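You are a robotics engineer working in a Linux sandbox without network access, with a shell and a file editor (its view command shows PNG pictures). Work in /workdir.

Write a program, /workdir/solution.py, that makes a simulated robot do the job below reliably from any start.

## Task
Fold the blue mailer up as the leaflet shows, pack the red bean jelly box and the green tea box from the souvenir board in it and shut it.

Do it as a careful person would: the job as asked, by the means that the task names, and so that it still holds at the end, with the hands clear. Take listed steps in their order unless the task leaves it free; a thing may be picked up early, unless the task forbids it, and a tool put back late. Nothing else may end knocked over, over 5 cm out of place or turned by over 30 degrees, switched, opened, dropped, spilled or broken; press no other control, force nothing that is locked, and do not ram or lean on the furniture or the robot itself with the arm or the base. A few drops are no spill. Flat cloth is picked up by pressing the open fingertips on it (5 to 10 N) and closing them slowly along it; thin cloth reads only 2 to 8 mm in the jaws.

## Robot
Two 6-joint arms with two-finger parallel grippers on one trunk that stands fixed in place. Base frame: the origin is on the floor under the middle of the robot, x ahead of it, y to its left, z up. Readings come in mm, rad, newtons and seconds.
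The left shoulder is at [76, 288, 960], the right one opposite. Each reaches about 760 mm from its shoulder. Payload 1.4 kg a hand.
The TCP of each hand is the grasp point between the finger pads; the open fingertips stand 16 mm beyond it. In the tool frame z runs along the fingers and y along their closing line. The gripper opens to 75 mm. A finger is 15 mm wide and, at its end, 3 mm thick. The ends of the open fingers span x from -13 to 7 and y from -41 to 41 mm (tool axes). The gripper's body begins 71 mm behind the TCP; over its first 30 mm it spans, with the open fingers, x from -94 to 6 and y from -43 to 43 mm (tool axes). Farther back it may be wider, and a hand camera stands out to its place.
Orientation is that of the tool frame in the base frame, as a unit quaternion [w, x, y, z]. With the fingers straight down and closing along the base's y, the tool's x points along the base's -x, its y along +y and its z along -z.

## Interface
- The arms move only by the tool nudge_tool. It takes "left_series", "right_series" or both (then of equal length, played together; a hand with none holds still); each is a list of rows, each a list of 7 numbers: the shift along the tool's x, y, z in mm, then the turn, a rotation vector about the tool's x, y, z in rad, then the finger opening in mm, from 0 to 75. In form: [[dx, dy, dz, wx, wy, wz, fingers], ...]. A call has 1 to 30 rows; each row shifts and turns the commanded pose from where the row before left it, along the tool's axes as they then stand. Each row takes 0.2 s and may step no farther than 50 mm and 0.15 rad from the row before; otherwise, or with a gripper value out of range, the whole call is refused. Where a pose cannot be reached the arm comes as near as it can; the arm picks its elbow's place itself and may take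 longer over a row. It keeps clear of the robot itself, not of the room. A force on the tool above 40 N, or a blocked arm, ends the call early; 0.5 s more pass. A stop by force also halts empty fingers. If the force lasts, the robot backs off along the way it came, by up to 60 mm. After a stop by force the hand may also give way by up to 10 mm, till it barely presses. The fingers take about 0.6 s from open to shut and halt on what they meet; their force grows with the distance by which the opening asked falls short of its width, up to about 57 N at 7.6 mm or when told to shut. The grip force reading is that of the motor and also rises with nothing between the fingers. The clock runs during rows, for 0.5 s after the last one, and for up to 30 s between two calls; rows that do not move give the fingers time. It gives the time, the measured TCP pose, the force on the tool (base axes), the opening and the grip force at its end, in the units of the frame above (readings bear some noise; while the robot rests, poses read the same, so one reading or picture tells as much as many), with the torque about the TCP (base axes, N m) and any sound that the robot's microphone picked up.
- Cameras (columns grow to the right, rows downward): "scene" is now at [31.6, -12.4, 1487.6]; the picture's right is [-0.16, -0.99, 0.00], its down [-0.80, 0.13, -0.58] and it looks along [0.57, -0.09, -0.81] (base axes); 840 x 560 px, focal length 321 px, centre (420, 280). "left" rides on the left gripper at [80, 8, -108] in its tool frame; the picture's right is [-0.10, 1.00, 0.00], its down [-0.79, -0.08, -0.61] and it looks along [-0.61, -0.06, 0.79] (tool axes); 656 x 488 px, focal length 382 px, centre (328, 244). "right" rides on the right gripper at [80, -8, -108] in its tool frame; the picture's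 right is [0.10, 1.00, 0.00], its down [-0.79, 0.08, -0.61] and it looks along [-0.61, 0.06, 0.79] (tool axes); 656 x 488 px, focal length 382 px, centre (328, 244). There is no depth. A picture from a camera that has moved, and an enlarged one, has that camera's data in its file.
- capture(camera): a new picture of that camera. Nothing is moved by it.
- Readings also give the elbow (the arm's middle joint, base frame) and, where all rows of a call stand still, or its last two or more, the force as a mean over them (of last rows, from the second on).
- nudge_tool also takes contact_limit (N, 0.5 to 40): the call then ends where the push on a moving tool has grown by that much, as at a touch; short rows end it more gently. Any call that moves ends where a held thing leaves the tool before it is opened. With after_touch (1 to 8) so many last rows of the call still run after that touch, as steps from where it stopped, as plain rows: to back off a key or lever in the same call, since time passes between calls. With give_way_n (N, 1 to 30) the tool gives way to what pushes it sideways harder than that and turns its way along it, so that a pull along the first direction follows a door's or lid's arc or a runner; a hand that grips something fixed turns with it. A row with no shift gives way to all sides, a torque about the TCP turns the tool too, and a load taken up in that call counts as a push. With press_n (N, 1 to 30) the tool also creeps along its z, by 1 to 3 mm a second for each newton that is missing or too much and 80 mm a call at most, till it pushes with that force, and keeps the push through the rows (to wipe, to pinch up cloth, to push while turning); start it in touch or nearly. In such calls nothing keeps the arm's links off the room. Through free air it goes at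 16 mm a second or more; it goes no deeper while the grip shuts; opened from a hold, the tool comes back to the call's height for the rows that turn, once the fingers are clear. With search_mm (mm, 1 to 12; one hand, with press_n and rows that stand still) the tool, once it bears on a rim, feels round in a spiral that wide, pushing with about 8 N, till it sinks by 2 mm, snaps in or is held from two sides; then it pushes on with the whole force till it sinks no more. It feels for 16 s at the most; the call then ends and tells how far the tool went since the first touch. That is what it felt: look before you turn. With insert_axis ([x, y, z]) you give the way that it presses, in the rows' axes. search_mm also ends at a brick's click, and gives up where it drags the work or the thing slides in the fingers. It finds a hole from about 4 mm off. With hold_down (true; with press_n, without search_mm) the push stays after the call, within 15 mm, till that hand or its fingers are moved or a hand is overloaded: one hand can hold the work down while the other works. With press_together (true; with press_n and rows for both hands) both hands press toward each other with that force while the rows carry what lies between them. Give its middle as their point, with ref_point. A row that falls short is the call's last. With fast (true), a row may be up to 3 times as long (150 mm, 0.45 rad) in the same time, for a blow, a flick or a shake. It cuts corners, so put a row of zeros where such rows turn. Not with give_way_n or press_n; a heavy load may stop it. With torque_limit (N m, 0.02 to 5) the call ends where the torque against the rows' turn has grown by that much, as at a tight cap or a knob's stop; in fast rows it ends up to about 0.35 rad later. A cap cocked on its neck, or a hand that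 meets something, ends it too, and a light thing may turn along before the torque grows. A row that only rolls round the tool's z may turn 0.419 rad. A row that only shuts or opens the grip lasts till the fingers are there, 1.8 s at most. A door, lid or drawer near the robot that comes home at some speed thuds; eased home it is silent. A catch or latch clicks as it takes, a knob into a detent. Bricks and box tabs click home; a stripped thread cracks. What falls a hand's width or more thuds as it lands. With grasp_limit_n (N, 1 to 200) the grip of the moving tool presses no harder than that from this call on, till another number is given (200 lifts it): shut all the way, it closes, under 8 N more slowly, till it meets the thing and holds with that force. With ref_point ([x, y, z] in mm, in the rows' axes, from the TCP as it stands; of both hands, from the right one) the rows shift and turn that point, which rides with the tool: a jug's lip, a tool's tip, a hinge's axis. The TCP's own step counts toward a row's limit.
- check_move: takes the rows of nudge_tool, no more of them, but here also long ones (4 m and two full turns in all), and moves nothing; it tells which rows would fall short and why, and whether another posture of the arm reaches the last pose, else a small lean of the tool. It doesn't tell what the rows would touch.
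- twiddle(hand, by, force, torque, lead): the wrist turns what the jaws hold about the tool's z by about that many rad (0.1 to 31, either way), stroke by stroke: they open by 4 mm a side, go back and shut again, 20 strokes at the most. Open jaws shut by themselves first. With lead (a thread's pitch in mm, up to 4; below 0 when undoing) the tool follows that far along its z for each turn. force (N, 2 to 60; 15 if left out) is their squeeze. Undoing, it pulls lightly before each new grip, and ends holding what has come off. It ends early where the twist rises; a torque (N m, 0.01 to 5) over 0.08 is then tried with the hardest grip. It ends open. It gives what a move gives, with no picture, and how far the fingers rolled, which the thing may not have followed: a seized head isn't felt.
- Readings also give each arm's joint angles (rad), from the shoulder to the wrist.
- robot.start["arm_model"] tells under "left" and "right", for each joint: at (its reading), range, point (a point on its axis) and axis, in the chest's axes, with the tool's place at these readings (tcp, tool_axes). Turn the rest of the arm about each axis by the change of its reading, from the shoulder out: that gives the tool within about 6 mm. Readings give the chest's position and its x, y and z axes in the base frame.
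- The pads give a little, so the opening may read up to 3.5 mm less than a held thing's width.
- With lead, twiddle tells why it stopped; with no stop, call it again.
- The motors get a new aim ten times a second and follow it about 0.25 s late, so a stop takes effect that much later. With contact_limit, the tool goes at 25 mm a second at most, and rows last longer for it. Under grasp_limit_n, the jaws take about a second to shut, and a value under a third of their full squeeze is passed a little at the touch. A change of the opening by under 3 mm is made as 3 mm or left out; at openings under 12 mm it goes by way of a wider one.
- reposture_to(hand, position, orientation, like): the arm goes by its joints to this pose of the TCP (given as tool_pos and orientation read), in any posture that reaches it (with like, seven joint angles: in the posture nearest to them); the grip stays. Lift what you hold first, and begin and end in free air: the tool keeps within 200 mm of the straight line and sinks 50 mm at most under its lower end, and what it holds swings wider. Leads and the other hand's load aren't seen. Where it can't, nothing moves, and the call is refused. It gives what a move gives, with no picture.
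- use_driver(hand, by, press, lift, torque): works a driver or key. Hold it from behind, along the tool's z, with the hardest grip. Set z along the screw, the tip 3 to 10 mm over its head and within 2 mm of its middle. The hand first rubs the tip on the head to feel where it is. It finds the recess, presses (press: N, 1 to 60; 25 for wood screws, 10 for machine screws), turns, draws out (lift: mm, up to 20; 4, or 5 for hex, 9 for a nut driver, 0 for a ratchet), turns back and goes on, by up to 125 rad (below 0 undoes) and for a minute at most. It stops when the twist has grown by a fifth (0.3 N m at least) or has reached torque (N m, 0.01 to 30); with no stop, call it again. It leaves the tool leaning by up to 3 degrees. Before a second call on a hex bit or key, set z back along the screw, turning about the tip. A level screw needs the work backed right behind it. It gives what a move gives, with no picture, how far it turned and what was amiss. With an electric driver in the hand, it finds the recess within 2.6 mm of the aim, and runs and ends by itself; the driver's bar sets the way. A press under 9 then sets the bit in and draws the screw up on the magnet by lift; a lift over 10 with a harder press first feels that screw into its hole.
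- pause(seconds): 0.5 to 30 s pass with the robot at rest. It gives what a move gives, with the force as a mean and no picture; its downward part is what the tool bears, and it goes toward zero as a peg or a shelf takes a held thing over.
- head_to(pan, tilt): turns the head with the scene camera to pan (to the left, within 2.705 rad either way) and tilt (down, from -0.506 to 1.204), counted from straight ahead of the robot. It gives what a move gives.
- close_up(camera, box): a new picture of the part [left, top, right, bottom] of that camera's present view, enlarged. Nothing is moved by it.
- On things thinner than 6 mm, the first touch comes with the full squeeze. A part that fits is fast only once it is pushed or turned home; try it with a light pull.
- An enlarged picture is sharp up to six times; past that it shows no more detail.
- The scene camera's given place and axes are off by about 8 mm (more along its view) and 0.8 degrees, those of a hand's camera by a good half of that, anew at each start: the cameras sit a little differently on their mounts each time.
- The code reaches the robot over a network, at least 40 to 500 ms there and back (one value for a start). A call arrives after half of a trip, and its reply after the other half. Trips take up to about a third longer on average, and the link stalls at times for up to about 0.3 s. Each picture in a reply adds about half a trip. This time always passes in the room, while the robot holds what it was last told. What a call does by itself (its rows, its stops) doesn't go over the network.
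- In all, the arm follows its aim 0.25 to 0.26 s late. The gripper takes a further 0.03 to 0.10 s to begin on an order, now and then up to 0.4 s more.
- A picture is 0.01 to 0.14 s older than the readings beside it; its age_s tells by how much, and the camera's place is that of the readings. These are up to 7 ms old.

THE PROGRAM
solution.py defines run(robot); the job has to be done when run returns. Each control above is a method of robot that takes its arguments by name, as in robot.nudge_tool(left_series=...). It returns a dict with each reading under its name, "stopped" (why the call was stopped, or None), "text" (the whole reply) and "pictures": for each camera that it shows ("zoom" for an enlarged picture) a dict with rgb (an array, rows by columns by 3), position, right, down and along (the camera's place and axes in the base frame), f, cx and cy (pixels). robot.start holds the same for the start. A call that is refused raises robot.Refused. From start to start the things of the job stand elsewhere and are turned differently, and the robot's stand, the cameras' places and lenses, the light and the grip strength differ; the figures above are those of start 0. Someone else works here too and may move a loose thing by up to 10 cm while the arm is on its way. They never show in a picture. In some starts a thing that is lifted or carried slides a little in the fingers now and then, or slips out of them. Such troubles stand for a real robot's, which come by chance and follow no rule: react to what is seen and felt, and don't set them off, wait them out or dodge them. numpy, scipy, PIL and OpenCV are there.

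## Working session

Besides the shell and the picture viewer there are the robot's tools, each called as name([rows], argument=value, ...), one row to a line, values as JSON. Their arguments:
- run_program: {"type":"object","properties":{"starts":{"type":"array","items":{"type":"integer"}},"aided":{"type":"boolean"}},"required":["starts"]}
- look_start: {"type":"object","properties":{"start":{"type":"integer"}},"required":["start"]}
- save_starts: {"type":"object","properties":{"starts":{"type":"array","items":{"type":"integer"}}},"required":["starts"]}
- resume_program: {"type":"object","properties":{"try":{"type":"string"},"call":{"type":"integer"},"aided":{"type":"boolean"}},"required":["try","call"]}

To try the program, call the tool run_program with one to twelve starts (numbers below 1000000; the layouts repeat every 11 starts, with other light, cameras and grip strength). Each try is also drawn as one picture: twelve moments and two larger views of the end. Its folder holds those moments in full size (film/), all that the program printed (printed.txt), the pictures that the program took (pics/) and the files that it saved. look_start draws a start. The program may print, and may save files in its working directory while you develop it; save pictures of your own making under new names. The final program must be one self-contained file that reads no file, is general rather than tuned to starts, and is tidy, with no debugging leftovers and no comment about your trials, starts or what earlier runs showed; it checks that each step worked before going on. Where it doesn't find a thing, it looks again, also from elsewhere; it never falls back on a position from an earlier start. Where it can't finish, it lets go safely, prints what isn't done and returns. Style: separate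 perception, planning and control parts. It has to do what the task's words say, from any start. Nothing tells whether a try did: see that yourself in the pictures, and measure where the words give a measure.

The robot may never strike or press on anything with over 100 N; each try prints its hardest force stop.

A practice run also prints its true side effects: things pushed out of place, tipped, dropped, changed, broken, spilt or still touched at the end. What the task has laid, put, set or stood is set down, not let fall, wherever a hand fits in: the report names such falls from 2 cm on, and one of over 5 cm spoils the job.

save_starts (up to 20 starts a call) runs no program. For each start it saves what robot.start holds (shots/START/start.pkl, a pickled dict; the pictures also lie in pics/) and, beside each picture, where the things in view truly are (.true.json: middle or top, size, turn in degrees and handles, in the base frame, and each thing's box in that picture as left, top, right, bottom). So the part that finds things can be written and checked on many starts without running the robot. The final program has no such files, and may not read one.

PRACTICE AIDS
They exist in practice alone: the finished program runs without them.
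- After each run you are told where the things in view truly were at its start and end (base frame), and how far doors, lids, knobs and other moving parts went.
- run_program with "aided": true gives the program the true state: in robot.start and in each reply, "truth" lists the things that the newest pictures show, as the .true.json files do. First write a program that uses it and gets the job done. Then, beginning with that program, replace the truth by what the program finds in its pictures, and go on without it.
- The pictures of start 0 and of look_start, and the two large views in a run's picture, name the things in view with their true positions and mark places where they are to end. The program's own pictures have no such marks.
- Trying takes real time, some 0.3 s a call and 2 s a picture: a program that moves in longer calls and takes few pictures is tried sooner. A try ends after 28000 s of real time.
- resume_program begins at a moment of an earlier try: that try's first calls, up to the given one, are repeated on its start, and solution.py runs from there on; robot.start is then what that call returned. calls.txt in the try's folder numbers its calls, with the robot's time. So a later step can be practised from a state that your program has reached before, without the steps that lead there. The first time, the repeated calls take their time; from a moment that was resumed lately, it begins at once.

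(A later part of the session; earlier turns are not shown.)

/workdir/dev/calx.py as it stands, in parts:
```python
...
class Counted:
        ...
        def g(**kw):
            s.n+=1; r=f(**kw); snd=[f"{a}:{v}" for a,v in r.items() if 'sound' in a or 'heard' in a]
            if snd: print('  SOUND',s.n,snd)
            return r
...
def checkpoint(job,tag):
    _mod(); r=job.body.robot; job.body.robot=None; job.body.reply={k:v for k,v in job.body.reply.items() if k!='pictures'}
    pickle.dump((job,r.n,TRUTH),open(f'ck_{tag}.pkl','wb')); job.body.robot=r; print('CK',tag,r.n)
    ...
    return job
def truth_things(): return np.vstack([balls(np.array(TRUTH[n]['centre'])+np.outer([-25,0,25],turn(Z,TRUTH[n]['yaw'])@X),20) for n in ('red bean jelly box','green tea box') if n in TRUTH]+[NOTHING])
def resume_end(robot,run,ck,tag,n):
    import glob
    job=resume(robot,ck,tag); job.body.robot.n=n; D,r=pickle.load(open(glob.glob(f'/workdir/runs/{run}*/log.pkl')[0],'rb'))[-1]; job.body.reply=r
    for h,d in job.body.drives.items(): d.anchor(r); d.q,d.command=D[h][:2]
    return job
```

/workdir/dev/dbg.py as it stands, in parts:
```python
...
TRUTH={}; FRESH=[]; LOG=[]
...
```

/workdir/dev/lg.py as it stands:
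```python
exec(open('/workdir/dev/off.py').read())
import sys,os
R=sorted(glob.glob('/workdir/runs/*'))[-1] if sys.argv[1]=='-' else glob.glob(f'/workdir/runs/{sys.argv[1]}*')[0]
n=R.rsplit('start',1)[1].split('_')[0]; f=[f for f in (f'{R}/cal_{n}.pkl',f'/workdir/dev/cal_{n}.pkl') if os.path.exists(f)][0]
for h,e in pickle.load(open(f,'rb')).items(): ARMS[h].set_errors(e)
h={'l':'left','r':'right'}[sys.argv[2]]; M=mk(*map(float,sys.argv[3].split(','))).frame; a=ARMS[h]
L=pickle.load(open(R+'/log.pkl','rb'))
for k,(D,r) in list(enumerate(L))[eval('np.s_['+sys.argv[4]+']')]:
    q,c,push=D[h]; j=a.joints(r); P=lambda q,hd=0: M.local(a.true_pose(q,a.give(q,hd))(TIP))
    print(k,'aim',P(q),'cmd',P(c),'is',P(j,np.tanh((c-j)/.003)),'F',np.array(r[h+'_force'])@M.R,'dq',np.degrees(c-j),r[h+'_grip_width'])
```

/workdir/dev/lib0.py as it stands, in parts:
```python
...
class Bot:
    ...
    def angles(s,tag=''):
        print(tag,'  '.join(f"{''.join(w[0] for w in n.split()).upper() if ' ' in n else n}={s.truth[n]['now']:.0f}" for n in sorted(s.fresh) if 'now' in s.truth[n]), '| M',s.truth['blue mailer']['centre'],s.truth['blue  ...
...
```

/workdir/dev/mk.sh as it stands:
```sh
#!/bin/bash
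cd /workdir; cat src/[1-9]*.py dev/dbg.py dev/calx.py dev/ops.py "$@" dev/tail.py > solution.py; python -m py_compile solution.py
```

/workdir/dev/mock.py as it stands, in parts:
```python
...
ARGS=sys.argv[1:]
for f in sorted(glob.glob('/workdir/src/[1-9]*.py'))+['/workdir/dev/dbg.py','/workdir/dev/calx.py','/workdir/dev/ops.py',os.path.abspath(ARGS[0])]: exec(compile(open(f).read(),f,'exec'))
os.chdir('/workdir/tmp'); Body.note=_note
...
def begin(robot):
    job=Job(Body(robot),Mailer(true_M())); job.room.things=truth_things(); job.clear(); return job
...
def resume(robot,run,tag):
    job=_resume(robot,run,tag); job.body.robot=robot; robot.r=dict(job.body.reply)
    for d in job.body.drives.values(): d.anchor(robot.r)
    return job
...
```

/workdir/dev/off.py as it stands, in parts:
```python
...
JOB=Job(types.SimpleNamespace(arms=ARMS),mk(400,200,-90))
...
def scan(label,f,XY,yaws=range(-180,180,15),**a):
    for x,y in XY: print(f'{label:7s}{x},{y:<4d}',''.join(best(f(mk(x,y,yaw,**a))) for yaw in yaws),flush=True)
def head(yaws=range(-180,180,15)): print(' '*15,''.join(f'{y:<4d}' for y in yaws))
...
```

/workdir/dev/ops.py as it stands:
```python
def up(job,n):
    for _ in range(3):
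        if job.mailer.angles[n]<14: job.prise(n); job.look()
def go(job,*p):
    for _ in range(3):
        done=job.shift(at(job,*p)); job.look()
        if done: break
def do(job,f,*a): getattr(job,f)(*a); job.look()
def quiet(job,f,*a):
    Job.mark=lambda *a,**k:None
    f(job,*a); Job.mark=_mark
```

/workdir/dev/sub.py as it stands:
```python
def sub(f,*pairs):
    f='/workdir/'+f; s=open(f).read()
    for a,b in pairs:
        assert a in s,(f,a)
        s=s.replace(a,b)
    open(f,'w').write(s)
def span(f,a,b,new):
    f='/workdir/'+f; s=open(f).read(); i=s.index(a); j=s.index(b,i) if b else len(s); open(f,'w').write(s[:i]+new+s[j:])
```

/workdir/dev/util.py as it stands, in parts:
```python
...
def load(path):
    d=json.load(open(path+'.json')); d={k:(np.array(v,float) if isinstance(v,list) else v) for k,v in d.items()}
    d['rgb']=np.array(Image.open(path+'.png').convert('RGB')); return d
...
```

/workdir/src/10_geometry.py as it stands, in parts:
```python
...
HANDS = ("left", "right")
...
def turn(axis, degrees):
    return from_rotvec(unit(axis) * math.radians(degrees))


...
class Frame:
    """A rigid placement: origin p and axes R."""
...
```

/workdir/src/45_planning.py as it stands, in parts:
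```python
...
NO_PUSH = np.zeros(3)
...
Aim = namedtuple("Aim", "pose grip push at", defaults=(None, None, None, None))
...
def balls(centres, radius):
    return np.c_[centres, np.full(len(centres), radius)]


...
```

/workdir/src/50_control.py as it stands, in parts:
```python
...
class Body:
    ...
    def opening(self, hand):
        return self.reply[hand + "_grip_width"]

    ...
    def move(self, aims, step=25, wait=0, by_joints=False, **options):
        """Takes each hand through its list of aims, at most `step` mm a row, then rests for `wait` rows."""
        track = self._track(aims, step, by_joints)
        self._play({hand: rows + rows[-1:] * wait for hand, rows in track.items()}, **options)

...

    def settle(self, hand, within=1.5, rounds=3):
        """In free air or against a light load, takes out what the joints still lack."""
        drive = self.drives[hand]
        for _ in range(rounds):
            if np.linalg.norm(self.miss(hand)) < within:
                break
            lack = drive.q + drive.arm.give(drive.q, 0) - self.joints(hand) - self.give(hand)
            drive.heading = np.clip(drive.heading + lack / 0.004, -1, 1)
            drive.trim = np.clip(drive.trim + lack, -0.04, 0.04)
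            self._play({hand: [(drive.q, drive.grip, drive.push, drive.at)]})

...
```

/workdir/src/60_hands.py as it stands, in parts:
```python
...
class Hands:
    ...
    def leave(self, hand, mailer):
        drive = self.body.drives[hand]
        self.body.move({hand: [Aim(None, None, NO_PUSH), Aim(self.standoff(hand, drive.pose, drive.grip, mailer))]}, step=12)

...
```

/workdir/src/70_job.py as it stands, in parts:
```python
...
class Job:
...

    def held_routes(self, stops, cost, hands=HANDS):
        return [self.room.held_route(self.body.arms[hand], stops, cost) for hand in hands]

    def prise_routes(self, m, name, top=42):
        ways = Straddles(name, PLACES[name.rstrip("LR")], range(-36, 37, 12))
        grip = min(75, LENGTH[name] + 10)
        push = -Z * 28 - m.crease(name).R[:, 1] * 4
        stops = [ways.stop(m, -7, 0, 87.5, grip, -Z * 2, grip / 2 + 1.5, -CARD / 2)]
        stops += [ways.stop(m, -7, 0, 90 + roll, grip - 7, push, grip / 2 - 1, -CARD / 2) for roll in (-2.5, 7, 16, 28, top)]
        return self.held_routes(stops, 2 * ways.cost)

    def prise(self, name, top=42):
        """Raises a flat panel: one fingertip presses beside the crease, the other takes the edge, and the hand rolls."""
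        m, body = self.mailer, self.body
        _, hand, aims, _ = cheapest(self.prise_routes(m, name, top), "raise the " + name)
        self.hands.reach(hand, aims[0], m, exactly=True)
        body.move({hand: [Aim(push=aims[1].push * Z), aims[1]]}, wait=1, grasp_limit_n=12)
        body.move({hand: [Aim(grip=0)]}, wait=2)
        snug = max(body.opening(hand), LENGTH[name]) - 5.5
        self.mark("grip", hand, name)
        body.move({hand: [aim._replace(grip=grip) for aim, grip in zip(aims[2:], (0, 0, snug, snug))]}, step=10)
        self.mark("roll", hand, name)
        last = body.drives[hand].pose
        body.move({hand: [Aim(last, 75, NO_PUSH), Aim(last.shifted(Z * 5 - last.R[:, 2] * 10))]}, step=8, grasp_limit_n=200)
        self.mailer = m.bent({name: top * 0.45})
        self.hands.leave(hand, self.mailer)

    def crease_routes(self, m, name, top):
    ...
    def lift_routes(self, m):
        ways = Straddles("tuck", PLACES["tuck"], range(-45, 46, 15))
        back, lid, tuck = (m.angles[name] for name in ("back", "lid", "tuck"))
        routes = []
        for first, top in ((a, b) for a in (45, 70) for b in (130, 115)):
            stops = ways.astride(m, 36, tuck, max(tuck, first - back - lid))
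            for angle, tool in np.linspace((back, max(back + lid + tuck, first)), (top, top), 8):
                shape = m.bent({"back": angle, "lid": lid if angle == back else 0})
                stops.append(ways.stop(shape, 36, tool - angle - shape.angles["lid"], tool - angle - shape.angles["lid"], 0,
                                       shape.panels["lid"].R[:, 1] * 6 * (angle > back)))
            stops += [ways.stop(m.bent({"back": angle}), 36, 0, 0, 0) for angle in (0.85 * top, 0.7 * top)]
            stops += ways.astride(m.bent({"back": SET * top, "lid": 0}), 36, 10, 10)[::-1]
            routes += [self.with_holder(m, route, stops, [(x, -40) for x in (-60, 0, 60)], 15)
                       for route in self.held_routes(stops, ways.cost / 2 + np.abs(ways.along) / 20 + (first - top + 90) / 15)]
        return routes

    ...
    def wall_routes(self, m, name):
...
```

```bash
cd /workdir
sed -i 's/\[(x, -40) for x in (-60, 0, 60)\], 15)/[(x, y) for x in (-75, 75) for y in (-20, 5)], 15)/; s/for b in (130, 115)):/for b in (125, 110, 98)):/' src/70_job.py
cat > tmp/s1.py <<'E'
exec(open('/workdir/dev/off.py').read())
import sys
Y_=range(-180,61,15); head(Y_); XY=[(400,-100),(400,150),(400,250)]; I=dict(innerL=18,innerR=18)
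if sys.argv[1]=='0':
    scan('lift',JOB.lift_routes,XY,Y_,front=80,tuck=20,**I)
else:
    scan('front',lambda m:JOB.crease_routes(m,'front',146),XY,Y_,front=30,**I)
    scan('back',lambda m:JOB.wall_routes(m,'back'),XY,Y_,front=80,tuck=20,back=55,**I)
E
(OMP_NUM_THREADS=1 python tmp/s1.py 0 > tmp/o0 & OMP_NUM_THREADS=1 python tmp/s1.py 1 > tmp/o1; wait; cat tmp/o0 tmp/o1)
```

```text
                -180-165-150-135-120-105-90 -75 -60 -45 -30 -15 0   15  30  45  60  
lift   400,-100 r3  r4  r6  r8   .   .   .   .   .  l8  l4  l4  l8   .   .   .   .  
lift   400,150  r21 r9  r6  r8   .   .   .   .   .  l9  l7  l5  l5  l5   .   .   .  
lift   400,250   .   .   .  r11  .   .   .   .   .   .  l13 l7  l6  l6   .   .   .  
                -180-165-150-135-120-105-90 -75 -60 -45 -30 -15 0   15  30  45  60  
front  400,-100 r6  r4  r2  r1  r5  r7   .  r9  l10 l10 r6  r4  r1  r0  r1  r3  r5  
front  400,150  l0  l1  l4  l8  l12 l9  l12 l7  l5  l1  l1  l2  l4  l6  r7  r4  r7  
front  400,250  l0  l0  l1  l4  l6  l8  l10 l7  l5  l1  l1  l0  l1  l3  l4  l9  r10 
back   400,-100  .  r1  r-0 r-0 r0   .   .  l2  l-0 l-0 l-0 l1  l6  l1  l-0 l-0 l7  
back   400,150   .  r3  r-0 r-0 r0  r1   .   .  l2  l0  l-0 l2   .  l9  l-0 l-0 l0  
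back   400,250   .  r7  r-0 r-0 r0  r9   .   .   .  l6  l0  l6   .  l11 l-0 l-0 l-0 
```

```bash
cd /workdir && cat > dev/e25.py <<'E'
def run(robot):
    job=begin(robot)
    for n in ('front','innerL','innerR'): quiet(job,up,n)
    quiet(job,go,375,250,-20); do(job,'crease','front',146); quiet(job,up,'tuck'); checkpoint(job,'a')
    do(job,'lift_lid')
    assert job.mailer.angles['back']>30
    do(job,'fold_wall','back',17); checkpoint(job,'b')
    assert job.mailer.angles['back']>75
    quiet(job,go,370,240,-90); checkpoint(job,'c')
    for n in ('bearL','bearR','fearL','fearR'): do(job,'sweep',n,150,89)
    checkpoint(job,'d')
E
OMP_NUM_THREADS=1 python dev/mock.py dev/e25.py 10 && dev/mk.sh dev/e25.py
```

```text
start 10 [raise the front: l1] [raise the innerL: l0] [raise the innerR: l0] [move the mailer: l4] [fold the front: l1] [raise the tuck: l0] [lift the lid: l16] [fold the back wall: l1] [move the mailer: l7] [fold the flap bearL: l1] [fold the flap bearR: r1] [fold the flap fearL: l-0] [fold the flap fearR: r1] ok 274 calls 557s cpu 9
```

```bash
cd /workdir && sed -i 's/go,375,250,-20/go,385,235,-14/' dev/e25.py; OMP_NUM_THREADS=1 python dev/mock.py dev/e25.py 10 && dev/mk.sh dev/e25.py
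```

```text
start 10 [raise the front: l1] [raise the innerL: l0] [raise the innerR: l0] [move the mailer: l5] [fold the front: l2] [raise the tuck: l0] [lift the lid: l9] [fold the back wall: l4] [move the mailer: l7] [fold the flap bearL: l1] [fold the flap bearR: r1] [fold the flap fearL: l-0] [fold the flap fearR: r1] ok 274 calls 558s cpu 10
```

run_program(starts=[10], aided=true)

```text
start 10: the program ran to its end; ended at 170 s after 65 calls; force stops 1, the hardest at 48 N; side effects: parcel right inner is still touched; picture: runs/062_start10/film.png
truly, at the start (base frame, mm): blue mailer middle [426.0, 267.0, 747.0], turned -61.0 degrees; red bean jelly box middle [577.0, -98.0, 762.0], turned 8.0 degrees; blue mailer inside top [430.0, 269.0, 748.0], turned -61.0 degrees; green tea box middle [564.0, -5.0, 761.0], turned 8.0 degrees; blue mailer front wall middle [349.0, 224.0, 747.0], turned to 0.0 degrees (shut 90.0, open 0.0); blue mailer left front ear middle [294.0, 325.0, 747.0], turned to -0.0 degrees (shut 90.0, open 0.0); blue mailer left outer wall middle [365.0, 377.0, 747.0], turned to -0.0 degrees (shut 90.0, open 0.0); blue mailer right front ear middle [406.0, 124.0, 747.0], turned to -0.0 degrees (shut 90.0, open 0.0); blue mailer left wall top middle [347.0, 409.0, 747.0], turned to 0.0 degrees (shut 90.0, open 0.0); blue mailer left inner wall middle [330.0, 439.0, 747.0], turned to 0.0 degrees (shut 90.0, open 0.0); blue mailer right outer wall middle [488.0, 157.0, 747.0], turned to -0.0 degrees (shut 90.0, open 0.0); blue mailer back wall middle [504.0, 311.0, 747.0], turned to -0.0 degrees (shut 90.0, open 0.0); blue mailer left back ear middle [447.0, 411.0, 747.0], turned to 0.0 degrees (shut 90.0, open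 0.0); blue mailer right wall top middle [505.0, 126.0, 747.0], turned to 0.0 degrees (shut 90.0, open 0.0); blue mailer right back ear middle [559.0, 210.0, 747.0], turned to 0.0 degrees (shut 90.0, open 0.0); blue mailer right inner wall middle [523.0, 95.0, 747.0], turned to 0.0 degrees (shut 90.0, open 0.0)
truly, at the end (base frame, mm): blue mailer middle [426.0, 266.0, 747.0], turned -61.0 degrees; red bean jelly box middle [577.0, -98.0, 762.0], turned 8.0 degrees; blue mailer inside top [430.0, 268.0, 748.0], turned -61.0 degrees; green tea box middle [564.0, -5.0, 761.0], turned 8.0 degrees; blue mailer right inner wall middle [522.0, 94.0, 747.0], turned to 0.1 degrees (shut 90.0, open 0.0); blue mailer right wall top middle [505.0, 124.0, 747.0], turned to -0.1 degrees (shut 90.0, open 0.0); blue mailer right outer wall middle [488.0, 156.0, 747.0], turned to -0.0 degrees (shut 90.0, open 0.0); blue mailer right front ear middle [407.0, 124.0, 758.0], turned to 0.0 degrees (shut 90.0, open 0.0); souvenir board middle [570.0, -49.0, 750.0], turned 8.0 degrees; blue mailer right back ear middle [559.0, 208.0, 747.0], turned to 0.0 degrees (shut 90.0, open 0.0); blue mailer front wall middle [351.0, 224.0, 758.0], turned to 20.4 degrees (shut 90.0, open 0.0); blue mailer right lid wing middle [632.0, 259.0, 747.0], turned to 0.0 degrees (shut 90.0, open 0.0); blue mailer back wall middle [504.0, 309.0, 747.0], turned to -0.0 degrees (shut 90.0, open 0.0); blue mailer lid middle [580.0, 352.0, 747.0], turned to 0.0 degrees (shut 90.0, open 0.0); blue mailer left front ear middle [295.0, 325.0, 758.0], turned to 0.0 degrees (shut 90.0, open 0.0); blue mailer left outer wall middle [365.0, 376.0, 747.0], turned to 0.0 degrees (shut 90.0, open 0.0)
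truly, parts that move: blue mailer front wall turns from 90 (shut) to 0 (open) degrees: 0 at the start, 0 to 48.9 on the way, 20.4 at the end; blue mailer left front ear turns from 90 (shut) to 0 (open) degrees: -0 at the start, -0 to -0 on the way, 0 at the end; blue mailer left outer wall turns from 90 (shut) to 0 (open) degrees: -0 at the start, -0.1 to -0 on the way, 0 at the end; blue mailer right front ear turns from 90 (shut) to 0 (open) degrees: -0 at the start, -0 to -0 on the way, 0 at the end; blue mailer left wall top turns from 90 (shut) to 0 (open) degrees: 0 at the start, 0 to 4.5 on the way, 0.8 at the end; blue mailer left inner wall turns from 90 (shut) to 0 (open) degrees: 0 at the start, -0.1 to 43.7 on the way, 18.1 at the end; blue mailer right outer wall turns from 90 (shut) to 0 (open) degrees: -0 at the start, -0 to -0 on the way, -0 at the end; blue mailer back wall turns from 90 (shut) to 0 (open) degrees: -0 at the start, -0.1 to -0 on the way, -0 at the end
LOOK  x=426 y=267 yaw=-61
LOOK  front=4 x=426 y=267 yaw=-61
LOOK  front=6 x=426 y=267 yaw=-61
LOOK  front=20 x=426 y=267 yaw=-61
LOOK  front=20 innerL=18 x=426 y=267 yaw=-61
EXC Trouble('a move ended early: stopped in row 1 (left hand): the force on the tool passed its limit at 48 N (the readings are from after the stop); the commanded pose is now the measured one') [('run', 1466), ('quiet', 1463), ('up', 1455), ('prise', 1098), ('move', 895), ('_play', 889)]
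```

```bash
cd /workdir && sed -n 1098p solution.py; python dev/lg.py 062 l 426,267,-61 : | awk '{ if ($0 ~ /F \[/) print }' | sed 's/cmd.*is/is/; s/dq.*\]//' | awk 'NR>6' | grep -vE ' [12][0-9][0-9]\.[0-9 ]\] is' | cut -c1-110 | head -60
```

```text
        body.move({hand: [Aim(grip=0)]}, wait=2)
6 aim [-60.1 -88.4  12.3] is [-61.8 -90.1  11.1] F [0.8 0.1 3.6]  75.0
7 aim [-60.1 -88.4  12.3] is [-61.4 -88.9  11. ] F [-0.4  0.2 -0.3]  75.0
8 aim [-60.1 -88.4  12.3] is [-58.1 -86.2  13.4] F [ 0.2 -0.5 -3.1]  75.0
9 aim [-60.1 -88.4  12.3] is [-60.8 -89.7  12.1] F [ 2.2  3.2 -2.3]  75.0
10 aim [-60.1 -88.1   4.8] is [-61.9 -89.5   4.8] F [-2.7 -3.8  5.1]  75.0
11 aim [-60.1 -85.6   4.9] is [-61.7 -88.2   3.4] F [-0.6 -5.2 23.5]  69.3
12 aim [-60.1 -85.6   4.9] is [-61.9 -87.9   3.3] F [ 0.9 -4.2 23.3]  67.8
13 aim [-60.1 -76.2  30.9] is [-61.7 -75.6  26.5] F [ 1.8  0.6 14.8]  60.9
14 aim [-60.1 -69.6  43.4] is [-58.5 -68.3  44.6] F [-0.7 -1.5 -1.6]  75.0
15 aim [ -96.5 -118.5   87. ] is [ -96.4 -120.5   88.8] F [ 2.7  3.8 -2.3]  75.0
17 aim [-60.1 -89.4  34.8] is [-62.5 -90.2  33.3] F [-1.1  1.9  2.1]  75.0
18 aim [-60.1 -88.4  12.3] is [-62.3 -90.1  11.3] F [ 0.6 -1.5  2. ]  75.0
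19 aim [-60.1 -88.4  12.3] is [-57.6 -85.8  12.7] F [-3.3 -3.9  1.4]  75.0
20 aim [-60.1 -88.4  12.3] is [-63.2 -89.5  10.9] F [-0.1 -0.8  0.4]  75.0
21 aim [-60.1 -88.4  12.3] is [-60.7 -89.8  12.9] F [ 1.7  2.2 -2.8]  75.0
22 aim [-60.1 -88.1   4.8] is [-60.1 -89.9   4.8] F [-0.4  0.   3.4]  75.0
23 aim [-60.1 -85.6   4.9] is [-60.4 -87.9   3.2] F [ 0.6 -5.9 22.7]  68.9
24 aim [-60.1 -85.6   4.9] is [-60.3 -87.7   3.1] F [ 1.5 -4.5 22.9]  67.4
25 aim [-60.1 -76.2  30.9] is [-60.  -74.2  26. ] F [ 0.1 -3.5 14.8]  60.7
26 aim [-60.1 -69.6  43.4] is [-58.  -68.6  45.6] F [-1.8 -3.6 -1.2]  74.8
27 aim [ -96.5 -118.5   87. ] is [ -95.5 -118.8   88.5] F [ 3.   6.  -1.8]  74.8
29 aim [-59.6 -90.5  34.8] is [-62.9 -92.2  33.2] F [-0.1  1.5  2.6]  74.8
30 aim [-59.6 -89.5  12.3] is [-62.3 -91.7  10.3] F [ 0.2 -0.2  3.8]  74.8
31 aim [-59.6 -89.5  12.3] is [-57.5 -86.9  14.2] F [-3.4 -2.5  0.3]  74.8
32 aim [-59.6 -89.5  12.3] is [-61.4 -91.2  10.8] F [0.8 1.8 0.1]  74.8
33 aim [-59.6 -89.5  12.3] is [-59.1 -89.6  13.4] F [-3.3 -1.9  0.2]  74.8
34 aim [-59.6 -89.2   4.8] is [-57.7 -90.    5. ] F [-0.6  0.1  6. ]  74.8
35 aim [-59.6 -86.7   4.9] is [-59.7 -89.7   3. ] F [ 0.4 -6.7 23.2]  68.9
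36 aim [-59.6 -86.7   4.9] is [-59.5 -89.1   3. ] F [ 1.1 -6.8 23.9]  67.4
37 aim [-59.6 -77.3  30.9] is [-58.8 -78.3  26.2] F [ 0.1 -4.5 15.8]  61.5
38 aim [-59.6 -70.7  43.4] is [-58.3 -68.7  44. ] F [-1.2 -1.5 -1.6]  74.5
39 aim [ -96.1 -119.6   87. ] is [ -95.9 -120.2   88.1] F [ 3.7  2.8 -1.3]  74.5
41 aim [-197.   -35.6   34.8] is [-197.2  -37.4   33.8] F [-1.1  0.   3.3]  74.5
42 aim [-196.   -35.6   12.3] is [-195.4  -38.6   10.3] F [-0.1  0.4  1.8]  74.5
43 aim [-196.   -35.6   12.3] is [-195.9  -32.3   13.4] F [-0.2 -3.6 -0.9]  74.5
44 aim [-196.   -35.6   12.3] is [-195.1  -40.2   10.5] F [-1.4  4.3 -1.9]  74.5
45 aim [-196.   -35.6   12.3] is [-195.9  -32.6   13.6] F [ 0.5 -2.1 -2.4]  74.5
46 aim [-195.7  -35.6    4.8] is [-197.2  -36.     4.9] F [ 0.6 -4.7  5. ]  74.5
47 aim [-193.2  -35.6    4.9] is [-196.5  -37.5    2.8] F [-4.8  0.7 23.2]  70.8
48 aim [-193.2  -35.6    4.9] is [-197.   -38.9    2.4] F [-3.9  2.6 23.6]  69.9
49 aim [-184.   -35.5   30.5] is [-184.1  -36.9   27.6] F [-3.3  0.6 16.6]  66.6
50 aim [-177.4  -35.5   42.9] is [-176.7  -30.6   44.7] F [-0.6 -0.  -2.1]  75.0
51 aim [-157.3  -35.5   65.2] is [-156.4  -31.9   67.6] F [-2.8 -2.  -1.1]  75.0
53 aim [198.  -34.6  34.8] is [199.9 -38.2  36.2] F [-10.7  -7.9  -0.3]  75.0
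54 aim [197.  -34.6  12.3] is [199.2 -40.5  13.4] F [1.4 0.1 1.9]  75.0
55 aim [197.  -34.6  12.3] is [197.6 -33.3  13.7] F [-1.4 -2.   1.7]  75.0
56 aim [197.  -34.6  12.3] is [197.4 -33.9  13.9] F [-11.2  -9.8   1.4]  75.0
57 aim [197.  -34.6  12.3] is [198.1 -31.7  14. ] F [8.1 7.  2.7]  75.0
58 aim [196.7 -34.6   4.8] is [197.8 -33.3  11.8] F [0.2 0.5 7.6]  75.0
59 aim [194.2 -34.6   4.9] is [198.1 -34.    4. ] F [ 2.2  2.3 24.6]  68.7
60 aim [194.1 -34.6   4.9] is [224.6 -32.6   6.2] F [5.7 4.3 1.4]  12.8
```

```bash
cd /workdir && python - <<'E'
import json,glob
for n in range(11):
    T={}
    for f in glob.glob(f'shots/{n}/pics/*.true.json'):
        for t in json.load(open(f))['things']: T[t['name']]=t
    print(n,[(k,t['centre'],t.get('size'),t['yaw']) for k,t in T.items() if 'mailer' not in k])
E
```

```text
0 [('red bean jelly box', [491.0, -261.0, 760.0], [83.0, 33.0, 21.0], -116.0), ('green tea box', [579.0, -303.0, 759.0], [76.0, 42.0, 20.0], -116.0)]
1 [('red bean jelly box', [588.0, -74.0, 762.0], [88.0, 35.0, 20.0], -170.0), ('green tea box', [604.0, -161.0, 762.0], [79.0, 44.0, 20.0], -170.0)]
2 [('red bean jelly box', [566.0, -69.0, 761.0], [86.0, 35.0, 19.0], 166.0), ('green tea box', [542.0, -168.0, 762.0], [81.0, 45.0, 22.0], 166.0)]
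3 [('red bean jelly box', [440.0, -352.0, 758.0], [89.0, 36.0, 22.0], -147.0), ('green tea box', [492.0, -430.0, 757.0], [76.0, 42.0, 20.0], -147.0), ('souvenir board', [467.0, -393.0, 746.0], [135.0, 197.0, 10.0], -147.0)]
4 [('red bean jelly box', [440.0, -319.0, 751.0], [82.0, 33.0, 21.0], -151.0), ('green tea box', [486.0, -404.0, 750.0], [70.0, 39.0, 19.0], -151.0), ('souvenir board', [464.0, -364.0, 740.0], [140.0, 204.0, 10.0], -151.0)]
5 [('red bean jelly box', [571.0, -101.0, 756.0], [88.0, 35.0, 19.0], -116.0), ('green tea box', [663.0, -146.0, 756.0], [79.0, 44.0, 19.0], -116.0)]
6 [('red bean jelly box', [443.0, -78.0, 765.0], [82.0, 33.0, 21.0], -144.0), ('green tea box', [496.0, -149.0, 764.0], [77.0, 43.0, 19.0], -144.0)]
7 [('red bean jelly box', [403.0, -84.0, 757.0], [82.0, 33.0, 21.0], -112.0), ('green tea box', [490.0, -119.0, 756.0], [76.0, 43.0, 19.0], -112.0), ('souvenir board', [449.0, -102.0, 745.0], [141.0, 198.0, 11.0], -112.0)]
8 [('red bean jelly box', [445.0, -147.0, 759.0], [89.0, 36.0, 20.0], -98.0), ('green tea box', [542.0, -160.0, 758.0], [70.0, 39.0, 19.0], -98.0), ('souvenir board', [496.0, -153.0, 748.0], [143.0, 206.0, 11.0], -98.0)]
9 [('red bean jelly box', [583.0, -46.0, 763.0], [84.0, 34.0, 21.0], 47.0), ('green tea box', [511.0, 20.0, 763.0], [80.0, 45.0, 19.0], 47.0)]
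10 [('red bean jelly box', [577.0, -98.0, 762.0], [82.0, 33.0, 22.0], 8.0), ('green tea box', [564.0, -5.0, 761.0], [78.0, 44.0, 19.0], 8.0)]
```

```bash
cd /workdir && python - <<'E'
exec(open('/workdir/dev/sub.py').read())
span('dev/calx.py','def truth_things','def resume_end','''def truth_things():
    G=[TRUTH[n] for n in ('red bean jelly box','green tea box')]; c=np.mean([g['centre'] for g in G],0)-Z*10
    board=Frame(c,turn(Z,G[0]['yaw']))([(x,y,0) for x in np.linspace(-70,70,11) for y in np.linspace(-102,102,15)])
    return np.vstack([balls(np.array(g['centre'])+np.outer([-25,0,25],turn(Z,g['yaw'])@X),20) for g in G]+[balls(board,-2)])
''')
sub('src/50_control.py',('drive.heading = np.clip(drive.heading + lack / 0.004, -1, 1)','drive.heading = np.clip(drive.heading + np.clip(lack / 0.004, -0.7, 0.7), -1, 1)'),('within=1.5, rounds=3','within=1.5, rounds=4'),
('drive.trim + lack,','drive.trim + 0.7 * lack,'))
sub('src/70_job.py',('(0, 0, snug, snug))]}, step=10)','(0, 0, snug, snug))]}, step=22)'))
E
sed -i "s/for n in ('front','innerL','innerR'): quiet(job,up,n)/for n in ('front','innerL','innerR'): quiet(job,up,n)\n    checkpoint(job,'p')/" dev/e25.py
OMP_NUM_THREADS=1 python dev/mock.py dev/e25.py 10 && dev/mk.sh dev/e25.py
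```

```text
start 10 [raise the front: l1] [raise the innerL: l0] [raise the innerR: l1] [move the mailer: l5] [fold the front: l2] [raise the tuck: l0] [lift the lid: l9] [fold the back wall: l4] [move the mailer: l7] [fold the flap bearL: l1] [fold the flap bearR: r1] [fold the flap fearL: l-0] [fold the flap fearR: r1] ok 270 calls 545s cpu 11
```

run_program(starts=[10], aided=true)

```text
start 10: the program ran to its end; ended at 128 s after 50 calls; force stops 1, the hardest at 40 N; side effects: parcel right side is still touched; parcel right roll is still touched; picture: runs/063_start10/film.png
truly, at the start (base frame, mm): blue mailer middle [426.0, 267.0, 747.0], turned -61.0 degrees; red bean jelly box middle [577.0, -98.0, 762.0], turned 8.0 degrees; blue mailer inside top [430.0, 269.0, 748.0], turned -61.0 degrees; green tea box middle [564.0, -5.0, 761.0], turned 8.0 degrees; blue mailer front wall middle [349.0, 224.0, 747.0], turned to 0.0 degrees (shut 90.0, open 0.0); blue mailer left front ear middle [294.0, 325.0, 747.0], turned to -0.0 degrees (shut 90.0, open 0.0); blue mailer left outer wall middle [365.0, 377.0, 747.0], turned to -0.0 degrees (shut 90.0, open 0.0); blue mailer right front ear middle [406.0, 124.0, 747.0], turned to -0.0 degrees (shut 90.0, open 0.0); blue mailer left wall top middle [347.0, 409.0, 747.0], turned to 0.0 degrees (shut 90.0, open 0.0); blue mailer left inner wall middle [330.0, 439.0, 747.0], turned to 0.0 degrees (shut 90.0, open 0.0); blue mailer right outer wall middle [488.0, 157.0, 747.0], turned to -0.0 degrees (shut 90.0, open 0.0); blue mailer back wall middle [504.0, 311.0, 747.0], turned to -0.0 degrees (shut 90.0, open 0.0); blue mailer left back ear middle [447.0, 411.0, 747.0],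 turned to 0.0 degrees (shut 90.0, open 0.0); blue mailer right wall top middle [505.0, 126.0, 747.0], turned to 0.0 degrees (shut 90.0, open 0.0); blue mailer right back ear middle [559.0, 210.0, 747.0], turned to 0.0 degrees (shut 90.0, open 0.0); blue mailer right inner wall middle [523.0, 95.0, 747.0], turned to 0.0 degrees (shut 90.0, open 0.0)
truly, at the end (base frame, mm): blue mailer middle [429.0, 267.0, 747.0], turned -61.0 degrees; red bean jelly box middle [577.0, -98.0, 762.0], turned 8.0 degrees; blue mailer inside top [433.0, 269.0, 748.0], turned -61.0 degrees; green tea box middle [564.0, -5.0, 761.0], turned 8.0 degrees; blue mailer right inner wall middle [524.0, 95.0, 752.0], turned to 10.0 degrees (shut 90.0, open 0.0); blue mailer right wall top middle [508.0, 126.0, 747.0], turned to -0.6 degrees (shut 90.0, open 0.0); blue mailer right outer wall middle [490.0, 157.0, 747.0], turned to 0.0 degrees (shut 90.0, open 0.0); blue mailer right front ear middle [411.0, 126.0, 759.0], turned to -0.0 degrees (shut 90.0, open 0.0); blue mailer right back ear middle [562.0, 209.0, 747.0], turned to 0.0 degrees (shut 90.0, open 0.0); souvenir board middle [570.0, -49.0, 750.0], turned 8.0 degrees; blue mailer right lid wing middle [635.0, 260.0, 747.0], turned to 0.0 degrees (shut 90.0, open 0.0); blue mailer front wall middle [354.0, 226.0, 760.0], turned to 23.7 degrees (shut 90.0, open 0.0); blue mailer back wall middle [507.0, 310.0, 747.0], turned to -0.0 degrees (shut 90.0, open 0.0); blue mailer lid middle [584.0, 353.0, 747.0], turned to 0.0 degrees (shut 90.0, open 0.0); blue mailer left outer wall middle [368.0, 378.0, 747.0], turned to 0.0 degrees (shut 90.0, open 0.0); blue mailer left front ear middle [299.0, 327.0, 759.0], turned to 0.0 degrees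 (shut 90.0, open 0.0)
truly, parts that move: blue mailer front wall turns from 90 (shut) to 0 (open) degrees: 0 at the start, 0 to 50.2 on the way, 23.7 at the end; blue mailer left front ear turns from 90 (shut) to 0 (open) degrees: -0 at the start, -0 to -0 on the way, 0 at the end; blue mailer left outer wall turns from 90 (shut) to 0 (open) degrees: -0 at the start, -0.1 to 0.1 on the way, 0 at the end; blue mailer right front ear turns from 90 (shut) to 0 (open) degrees: -0 at the start, -0 to -0 on the way, -0 at the end; blue mailer left wall top turns from 90 (shut) to 0 (open) degrees: 0 at the start, 0 to 2.5 on the way, -0 at the end; blue mailer left inner wall turns from 90 (shut) to 0 (open) degrees: 0 at the start, -0.1 to 45.4 on the way, 18.8 at the end; blue mailer right outer wall turns from 90 (shut) to 0 (open) degrees: -0 at the start, -0 to -0 on the way, 0 at the end; blue mailer back wall turns from 90 (shut) to 0 (open) degrees: -0 at the start, -0.1 to -0 on the way, -0 at the end
LOOK  x=426 y=267 yaw=-61
LOOK  front=10 x=427 y=268 yaw=-61
LOOK  front=24 x=429 y=269 yaw=-61
LOOK  front=24 innerL=19 x=429 y=269 yaw=-61
EXC Trouble('a move ended early: stopped in row 13 (left hand): the force on the tool passed its limit at 40 N (the readings are from after the stop); the commanded pose is now the measured one') [('run', 1469), ('quiet', 1466), ('up', 1458), ('prise', 1101), ('move', 895), ('_play', 889)]
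```

```bash
cd /workdir && python - <<'E'
exec(open('/workdir/dev/sub.py').read())
sub('src/70_job.py',('push = -Z * 28 - m.crease','push = -Z * (20 if name.startswith("inner") else 27) - m.crease'),
('''    def held_routes(''','''    def let_go(self):
        for hand in HANDS:
            self.body.move({hand: [Aim(push=NO_PUSH), Aim(grip=min(75, self.body.opening(hand) + 16))]}, wait=1, grasp_limit_n=200)
            self.hands.leave(hand, self.mailer)

    def held_routes('''))
sub('dev/ops.py',('''    for _ in range(3):
        if job.mailer.angles[n]<14: job.prise(n); job.look()''','''    for _ in range(5):
        if job.mailer.angles[n]<14: do(job,'prise',n)'''),('''def do(job,f,*a): getattr(job,f)(*a); job.look()''','''def do(job,f,*a):
    try: getattr(job,f)(*a)
    except Trouble as e: print('TROUBLE',f,a,str(e)[:110]); job.let_go()
    job.look()'''))
E
OMP_NUM_THREADS=1 python dev/mock.py dev/e25.py 10 && dev/mk.sh dev/e25.py
```

```text
start 10 [raise the front: l1] [raise the innerL: l0] [raise the innerR: l1] [move the mailer: l5] [fold the front: l2] [raise the tuck: l0] [lift the lid: l9] [fold the back wall: l4] [move the mailer: l7] [fold the flap bearL: l1] [fold the flap bearR: r1] [fold the flap fearL: l-0] [fold the flap fearR: r1] ok 270 calls 543s cpu 11
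```

run_program(starts=[10], aided=true)

```text
start 10: the program ran to its end; ended at 305 s after 137 calls; force stops 0; side effects: none; picture: runs/064_start10/film.png
truly, at the start (base frame, mm): blue mailer middle [426.0, 267.0, 747.0], turned -61.0 degrees; red bean jelly box middle [577.0, -98.0, 762.0], turned 8.0 degrees; blue mailer inside top [430.0, 269.0, 748.0], turned -61.0 degrees; green tea box middle [564.0, -5.0, 761.0], turned 8.0 degrees; blue mailer front wall middle [349.0, 224.0, 747.0], turned to 0.0 degrees (shut 90.0, open 0.0); blue mailer left front ear middle [294.0, 325.0, 747.0], turned to -0.0 degrees (shut 90.0, open 0.0); blue mailer left outer wall middle [365.0, 377.0, 747.0], turned to -0.0 degrees (shut 90.0, open 0.0); blue mailer right front ear middle [406.0, 124.0, 747.0], turned to -0.0 degrees (shut 90.0, open 0.0); blue mailer left wall top middle [347.0, 409.0, 747.0], turned to 0.0 degrees (shut 90.0, open 0.0); blue mailer left inner wall middle [330.0, 439.0, 747.0], turned to 0.0 degrees (shut 90.0, open 0.0); blue mailer right outer wall middle [488.0, 157.0, 747.0], turned to -0.0 degrees (shut 90.0, open 0.0); blue mailer back wall middle [504.0, 311.0, 747.0], turned to -0.0 degrees (shut 90.0, open 0.0); blue mailer left back ear middle [447.0, 411.0, 747.0], turned to 0.0 degrees (shut 90.0, open 0.0); blue mailer right wall top middle [505.0, 126.0, 747.0], turned to 0.0 degrees (shut 90.0, open 0.0); blue mailer right back ear middle [559.0, 210.0, 747.0], turned to 0.0 degrees (shut 90.0, open 0.0); blue mailer right inner wall middle [523.0, 95.0, 747.0], turned to 0.0 degrees (shut 90.0, open 0.0)
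truly, at the end (base frame, mm): blue mailer middle [404.0, 292.0, 747.0], turned -16.0 degrees; red bean jelly box middle [577.0, -98.0, 762.0], turned 8.0 degrees; blue mailer inside top [405.0, 296.0, 748.0], turned -16.0 degrees; green tea box middle [564.0, -5.0, 761.0], turned 8.0 degrees; blue mailer left lid wing middle [350.0, 491.0, 747.0], turned to 0.1 degrees (shut 90.0, open 0.0); blue mailer left back ear middle [317.0, 408.0, 747.0], turned to 0.1 degrees (shut 90.0, open 0.0); blue mailer left inner wall middle [216.0, 345.0, 759.0], turned to 22.1 degrees (shut 90.0, open 0.0); blue mailer left wall top middle [248.0, 336.0, 747.0], turned to 0.3 degrees (shut 90.0, open 0.0); blue mailer left outer wall middle [282.0, 326.0, 747.0], turned to 0.0 degrees (shut 90.0, open 0.0); blue mailer lid middle [452.0, 461.0, 747.0], turned to 0.0 degrees (shut 90.0, open 0.0); blue mailer back wall middle [428.0, 377.0, 747.0], turned to -0.0 degrees (shut 90.0, open 0.0); blue mailer left front ear middle [276.0, 263.0, 777.0], turned to -1.0 degrees (shut 90.0, open 0.0); blue mailer tuck flap middle [475.0, 540.0, 757.0], turned to 20.0 degrees (shut 90.0, open 0.0); blue mailer front wall middle [387.0, 232.0, 779.0], turned to 79.9 degrees (shut 90.0, open 0.0); blue mailer right lid wing middle [554.0, 432.0, 747.0], turned to 0.1 degrees (shut 90.0, open 0.0); blue mailer right back ear middle [538.0, 344.0, 747.0], turned to 0.1 degrees (shut 90.0, open 0.0)
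truly, parts that move: blue mailer front wall turns from 90 (shut) to 0 (open) degrees: 0 at the start, 0 to 135.2 on the way, 79.9 at the end; blue mailer left front ear turns from 90 (shut) to 0 (open) degrees: -0 at the start, -1 to -0 on the way, -1 at the end; blue mailer left outer wall turns from 90 (shut) to 0 (open) degrees: -0 at the start, -0.1 to 0.1 on the way, 0 at the end; blue mailer right front ear turns from 90 (shut) to 0 (open) degrees: -0 at the start, -1 to -0 on the way, -1 at the end; blue mailer left wall top turns from 90 (shut) to 0 (open) degrees: 0 at the start, 0 to 9.5 on the way, 0.3 at the end; blue mailer left inner wall turns from 90 (shut) to 0 (open) degrees: 0 at the start, -0.1 to 52.1 on the way, 22.1 at the end; blue mailer right outer wall turns from 90 (shut) to 0 (open) degrees: -0 at the start, -0.1 to 0.1 on the way, 0 at the end; blue mailer back wall turns from 90 (shut) to 0 (open) degrees: -0 at the start, -0.1 to 1.4 on the way, -0 at the end
LOOK  x=426 y=267 yaw=-61
LOOK  front=8 x=427 y=268 yaw=-61
LOOK  front=23 x=427 y=267 yaw=-61
LOOK  front=23 innerL=14 x=427 y=267 yaw=-61
LOOK  front=23 innerL=22 x=427 y=267 yaw=-61
LOOK  front=23 innerL=22 x=427 y=267 yaw=-61
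LOOK  front=23 innerL=22 x=426 y=268 yaw=-61
CK p 83
LOOK  front=28 innerL=22 x=398 y=268 yaw=-15
pinch [[-30.4 -92.2  33.4] g2/56] front=38 innerR=24 y=272
turned [[-30.4 -23.4  42.3] g2/56] front=128
press [[-29.8 -15.8  35.8] g3/10] front=135
LOOK  front=80 innerL=22 x=404 y=292 yaw=-16
LOOK  front=80 innerL=22 tuck=20 x=404 y=292 yaw=-16
CK a 130
TROUBLE lift_lid () no way was found to lift the lid
LOOK  front=80 innerL=22 tuck=20 x=404 y=292 yaw=-16
EXC AssertionError() [('run', 1481)]
```

```bash
cd /workdir && cat > dev/e25.py <<'E'
def run(robot):
    job=resume(robot,'064','a')
    quiet(job,go,385,190,-15); checkpoint(job,'a')
    do(job,'lift_lid')
    assert job.mailer.angles['back']>30
    do(job,'fold_wall','back',17); checkpoint(job,'b')
    assert job.mailer.angles['back']>75
    quiet(job,go,370,240,-90); checkpoint(job,'c')
    for n in ('bearL','bearR','fearL','fearR'): do(job,'sweep',n,150,89)
    checkpoint(job,'d')
E
OMP_NUM_THREADS=1 python dev/mock.py dev/e25.py 10 && dev/mk.sh dev/e25.py
```

```text
start 10 [move the mailer: l7] [lift the lid: l5] [fold the back wall: l16] [move the mailer: l7] [fold the flap bearL: l1] [fold the flap bearR: r1] [fold the flap fearL: l-0] [fold the flap fearR: r1] ok 191 calls 393s cpu 9
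```

```bash
cd /workdir && sed -i 's/go,385,190,-15/go,385,200,-25/' dev/e25.py; OMP_NUM_THREADS=1 python dev/mock.py dev/e25.py 10 && dev/mk.sh dev/e25.py
```

```text
start 10 [move the mailer: l7] [lift the lid: l6] [fold the back wall: l4] [move the mailer: l7] [fold the flap bearL: l1] [fold the flap bearR: r1] [fold the flap fearL: l-0] [fold the flap fearR: r1] ok 190 calls 390s cpu 9
```

resume_program(try="064_start10", call=130, aided=true)

```text
start 10: the program ran to its end; ended at 442 s after 57 calls; force stops 0; side effects: none; picture: runs/065_start10/film.png
truly, at the start (base frame, mm): blue mailer middle [426.0, 267.0, 747.0], turned -61.0 degrees; red bean jelly box middle [577.0, -98.0, 762.0], turned 8.0 degrees; blue mailer inside top [430.0, 269.0, 748.0], turned -61.0 degrees; green tea box middle [564.0, -5.0, 761.0], turned 8.0 degrees; blue mailer front wall middle [349.0, 224.0, 747.0], turned to 0.0 degrees (shut 90.0, open 0.0); blue mailer left front ear middle [294.0, 325.0, 747.0], turned to -0.0 degrees (shut 90.0, open 0.0); blue mailer left outer wall middle [365.0, 377.0, 747.0], turned to -0.0 degrees (shut 90.0, open 0.0); blue mailer right front ear middle [406.0, 124.0, 747.0], turned to -0.0 degrees (shut 90.0, open 0.0); blue mailer left wall top middle [347.0, 409.0, 747.0], turned to 0.0 degrees (shut 90.0, open 0.0); blue mailer left inner wall middle [330.0, 439.0, 747.0], turned to 0.0 degrees (shut 90.0, open 0.0); blue mailer right outer wall middle [488.0, 157.0, 747.0], turned to -0.0 degrees (shut 90.0, open 0.0); blue mailer back wall middle [504.0, 311.0, 747.0], turned to -0.0 degrees (shut 90.0, open 0.0); blue mailer left back ear middle [447.0, 411.0, 747.0], turned to 0.0 degrees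 (shut 90.0, open 0.0); blue mailer right wall top middle [505.0, 126.0, 747.0], turned to 0.0 degrees (shut 90.0, open 0.0); blue mailer right back ear middle [559.0, 210.0, 747.0], turned to 0.0 degrees (shut 90.0, open 0.0); blue mailer right inner wall middle [523.0, 95.0, 747.0], turned to 0.0 degrees (shut 90.0, open 0.0)
truly, at the end (base frame, mm): blue mailer middle [362.0, 172.0, 747.0], turned -8.0 degrees; red bean jelly box middle [577.0, -98.0, 762.0], turned 8.0 degrees; blue mailer inside top [362.0, 176.0, 748.0], turned -8.0 degrees; green tea box middle [564.0, -5.0, 761.0], turned 8.0 degrees; blue mailer tuck flap middle [388.0, 354.0, 904.0], turned to 17.2 degrees (shut 90.0, open 0.0); blue mailer left lid wing middle [276.0, 321.0, 837.0], turned to 1.1 degrees (shut 90.0, open 0.0); blue mailer lid middle [381.0, 307.0, 837.0], turned to 0.4 degrees (shut 90.0, open 0.0); blue mailer left back ear middle [259.0, 264.0, 770.0], turned to 0.1 degrees (shut 90.0, open 0.0); blue mailer right lid wing middle [486.0, 292.0, 837.0], turned to 0.1 degrees (shut 90.0, open 0.0); blue mailer back wall middle [373.0, 249.0, 771.0], turned to 48.1 degrees (shut 90.0, open 0.0); blue mailer left inner wall middle [169.0, 199.0, 759.0], turned to 22.0 degrees (shut 90.0, open 0.0); blue mailer left outer wall middle [237.0, 189.0, 747.0], turned to -0.3 degrees (shut 90.0, open 0.0); blue mailer left wall top middle [201.0, 195.0, 747.0], turned to 0.3 degrees (shut 90.0, open 0.0); blue mailer right back ear middle [486.0, 232.0, 770.0], turned to 0.1 degrees (shut 90.0, open 0.0); blue mailer left front ear middle [239.0, 125.0, 777.0], turned to -1.0 degrees (shut 90.0, open 0.0); blue mailer front wall middle [353.0, 109.0, 778.0], turned to 78.4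 degrees (shut 90.0, open 0.0)
truly, parts that move: blue mailer front wall turns from 90 (shut) to 0 (open) degrees: 0 at the start, 0 to 135.2 on the way, 78.4 at the end; blue mailer left front ear turns from 90 (shut) to 0 (open) degrees: -0 at the start, -1 to -0 on the way, -1 at the end; blue mailer left outer wall turns from 90 (shut) to 0 (open) degrees: -0 at the start, -0.3 to 0.1 on the way, -0.3 at the end; blue mailer right front ear turns from 90 (shut) to 0 (open) degrees: -0 at the start, -1 to -0 on the way, -0.3 at the end; blue mailer left wall top turns from 90 (shut) to 0 (open) degrees: 0 at the start, 0 to 9.5 on the way, 0.3 at the end; blue mailer left inner wall turns from 90 (shut) to 0 (open) degrees: 0 at the start, -0.1 to 52.1 on the way, 22 at the end; blue mailer right outer wall turns from 90 (shut) to 0 (open) degrees: -0 at the start, -0.1 to 0.4 on the way, 0 at the end; blue mailer back wall turns from 90 (shut) to 0 (open) degrees: -0 at the start, -0.1 to 92.7 on the way, 48.1 at the end
LOOK  front=78 innerL=22 tuck=20 x=385 y=201 yaw=-25
CK a 144
taken [[  5.9 249.8  44.7] g2/24] innerR=24 tuck=68 y=203
half [[  7.1 201.  163. ] g2/23] back=34 lid=11 tuck=38 x=389 y=207
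up [[  6.2  34.6 222.4] g2/24] back=92 lid=6 tuck=3
held [[  5.9  33.9 221. ] g2/23] 
LOOK  back=48 front=78 innerL=22 tuck=17 x=389 y=207 yaw=-25
pressed [[-67.6   9.8   3.8] g0/38] back=83 lid=3 wingL=6 x=365 y=173 yaw=-9
held [[-67.6   9.8   3.8] g0/38] 
LOOK  back=48 front=78 innerL=22 tuck=17 x=362 y=172 yaw=-8
CK b 187
EXC AssertionError() [('run', 1481)]
```

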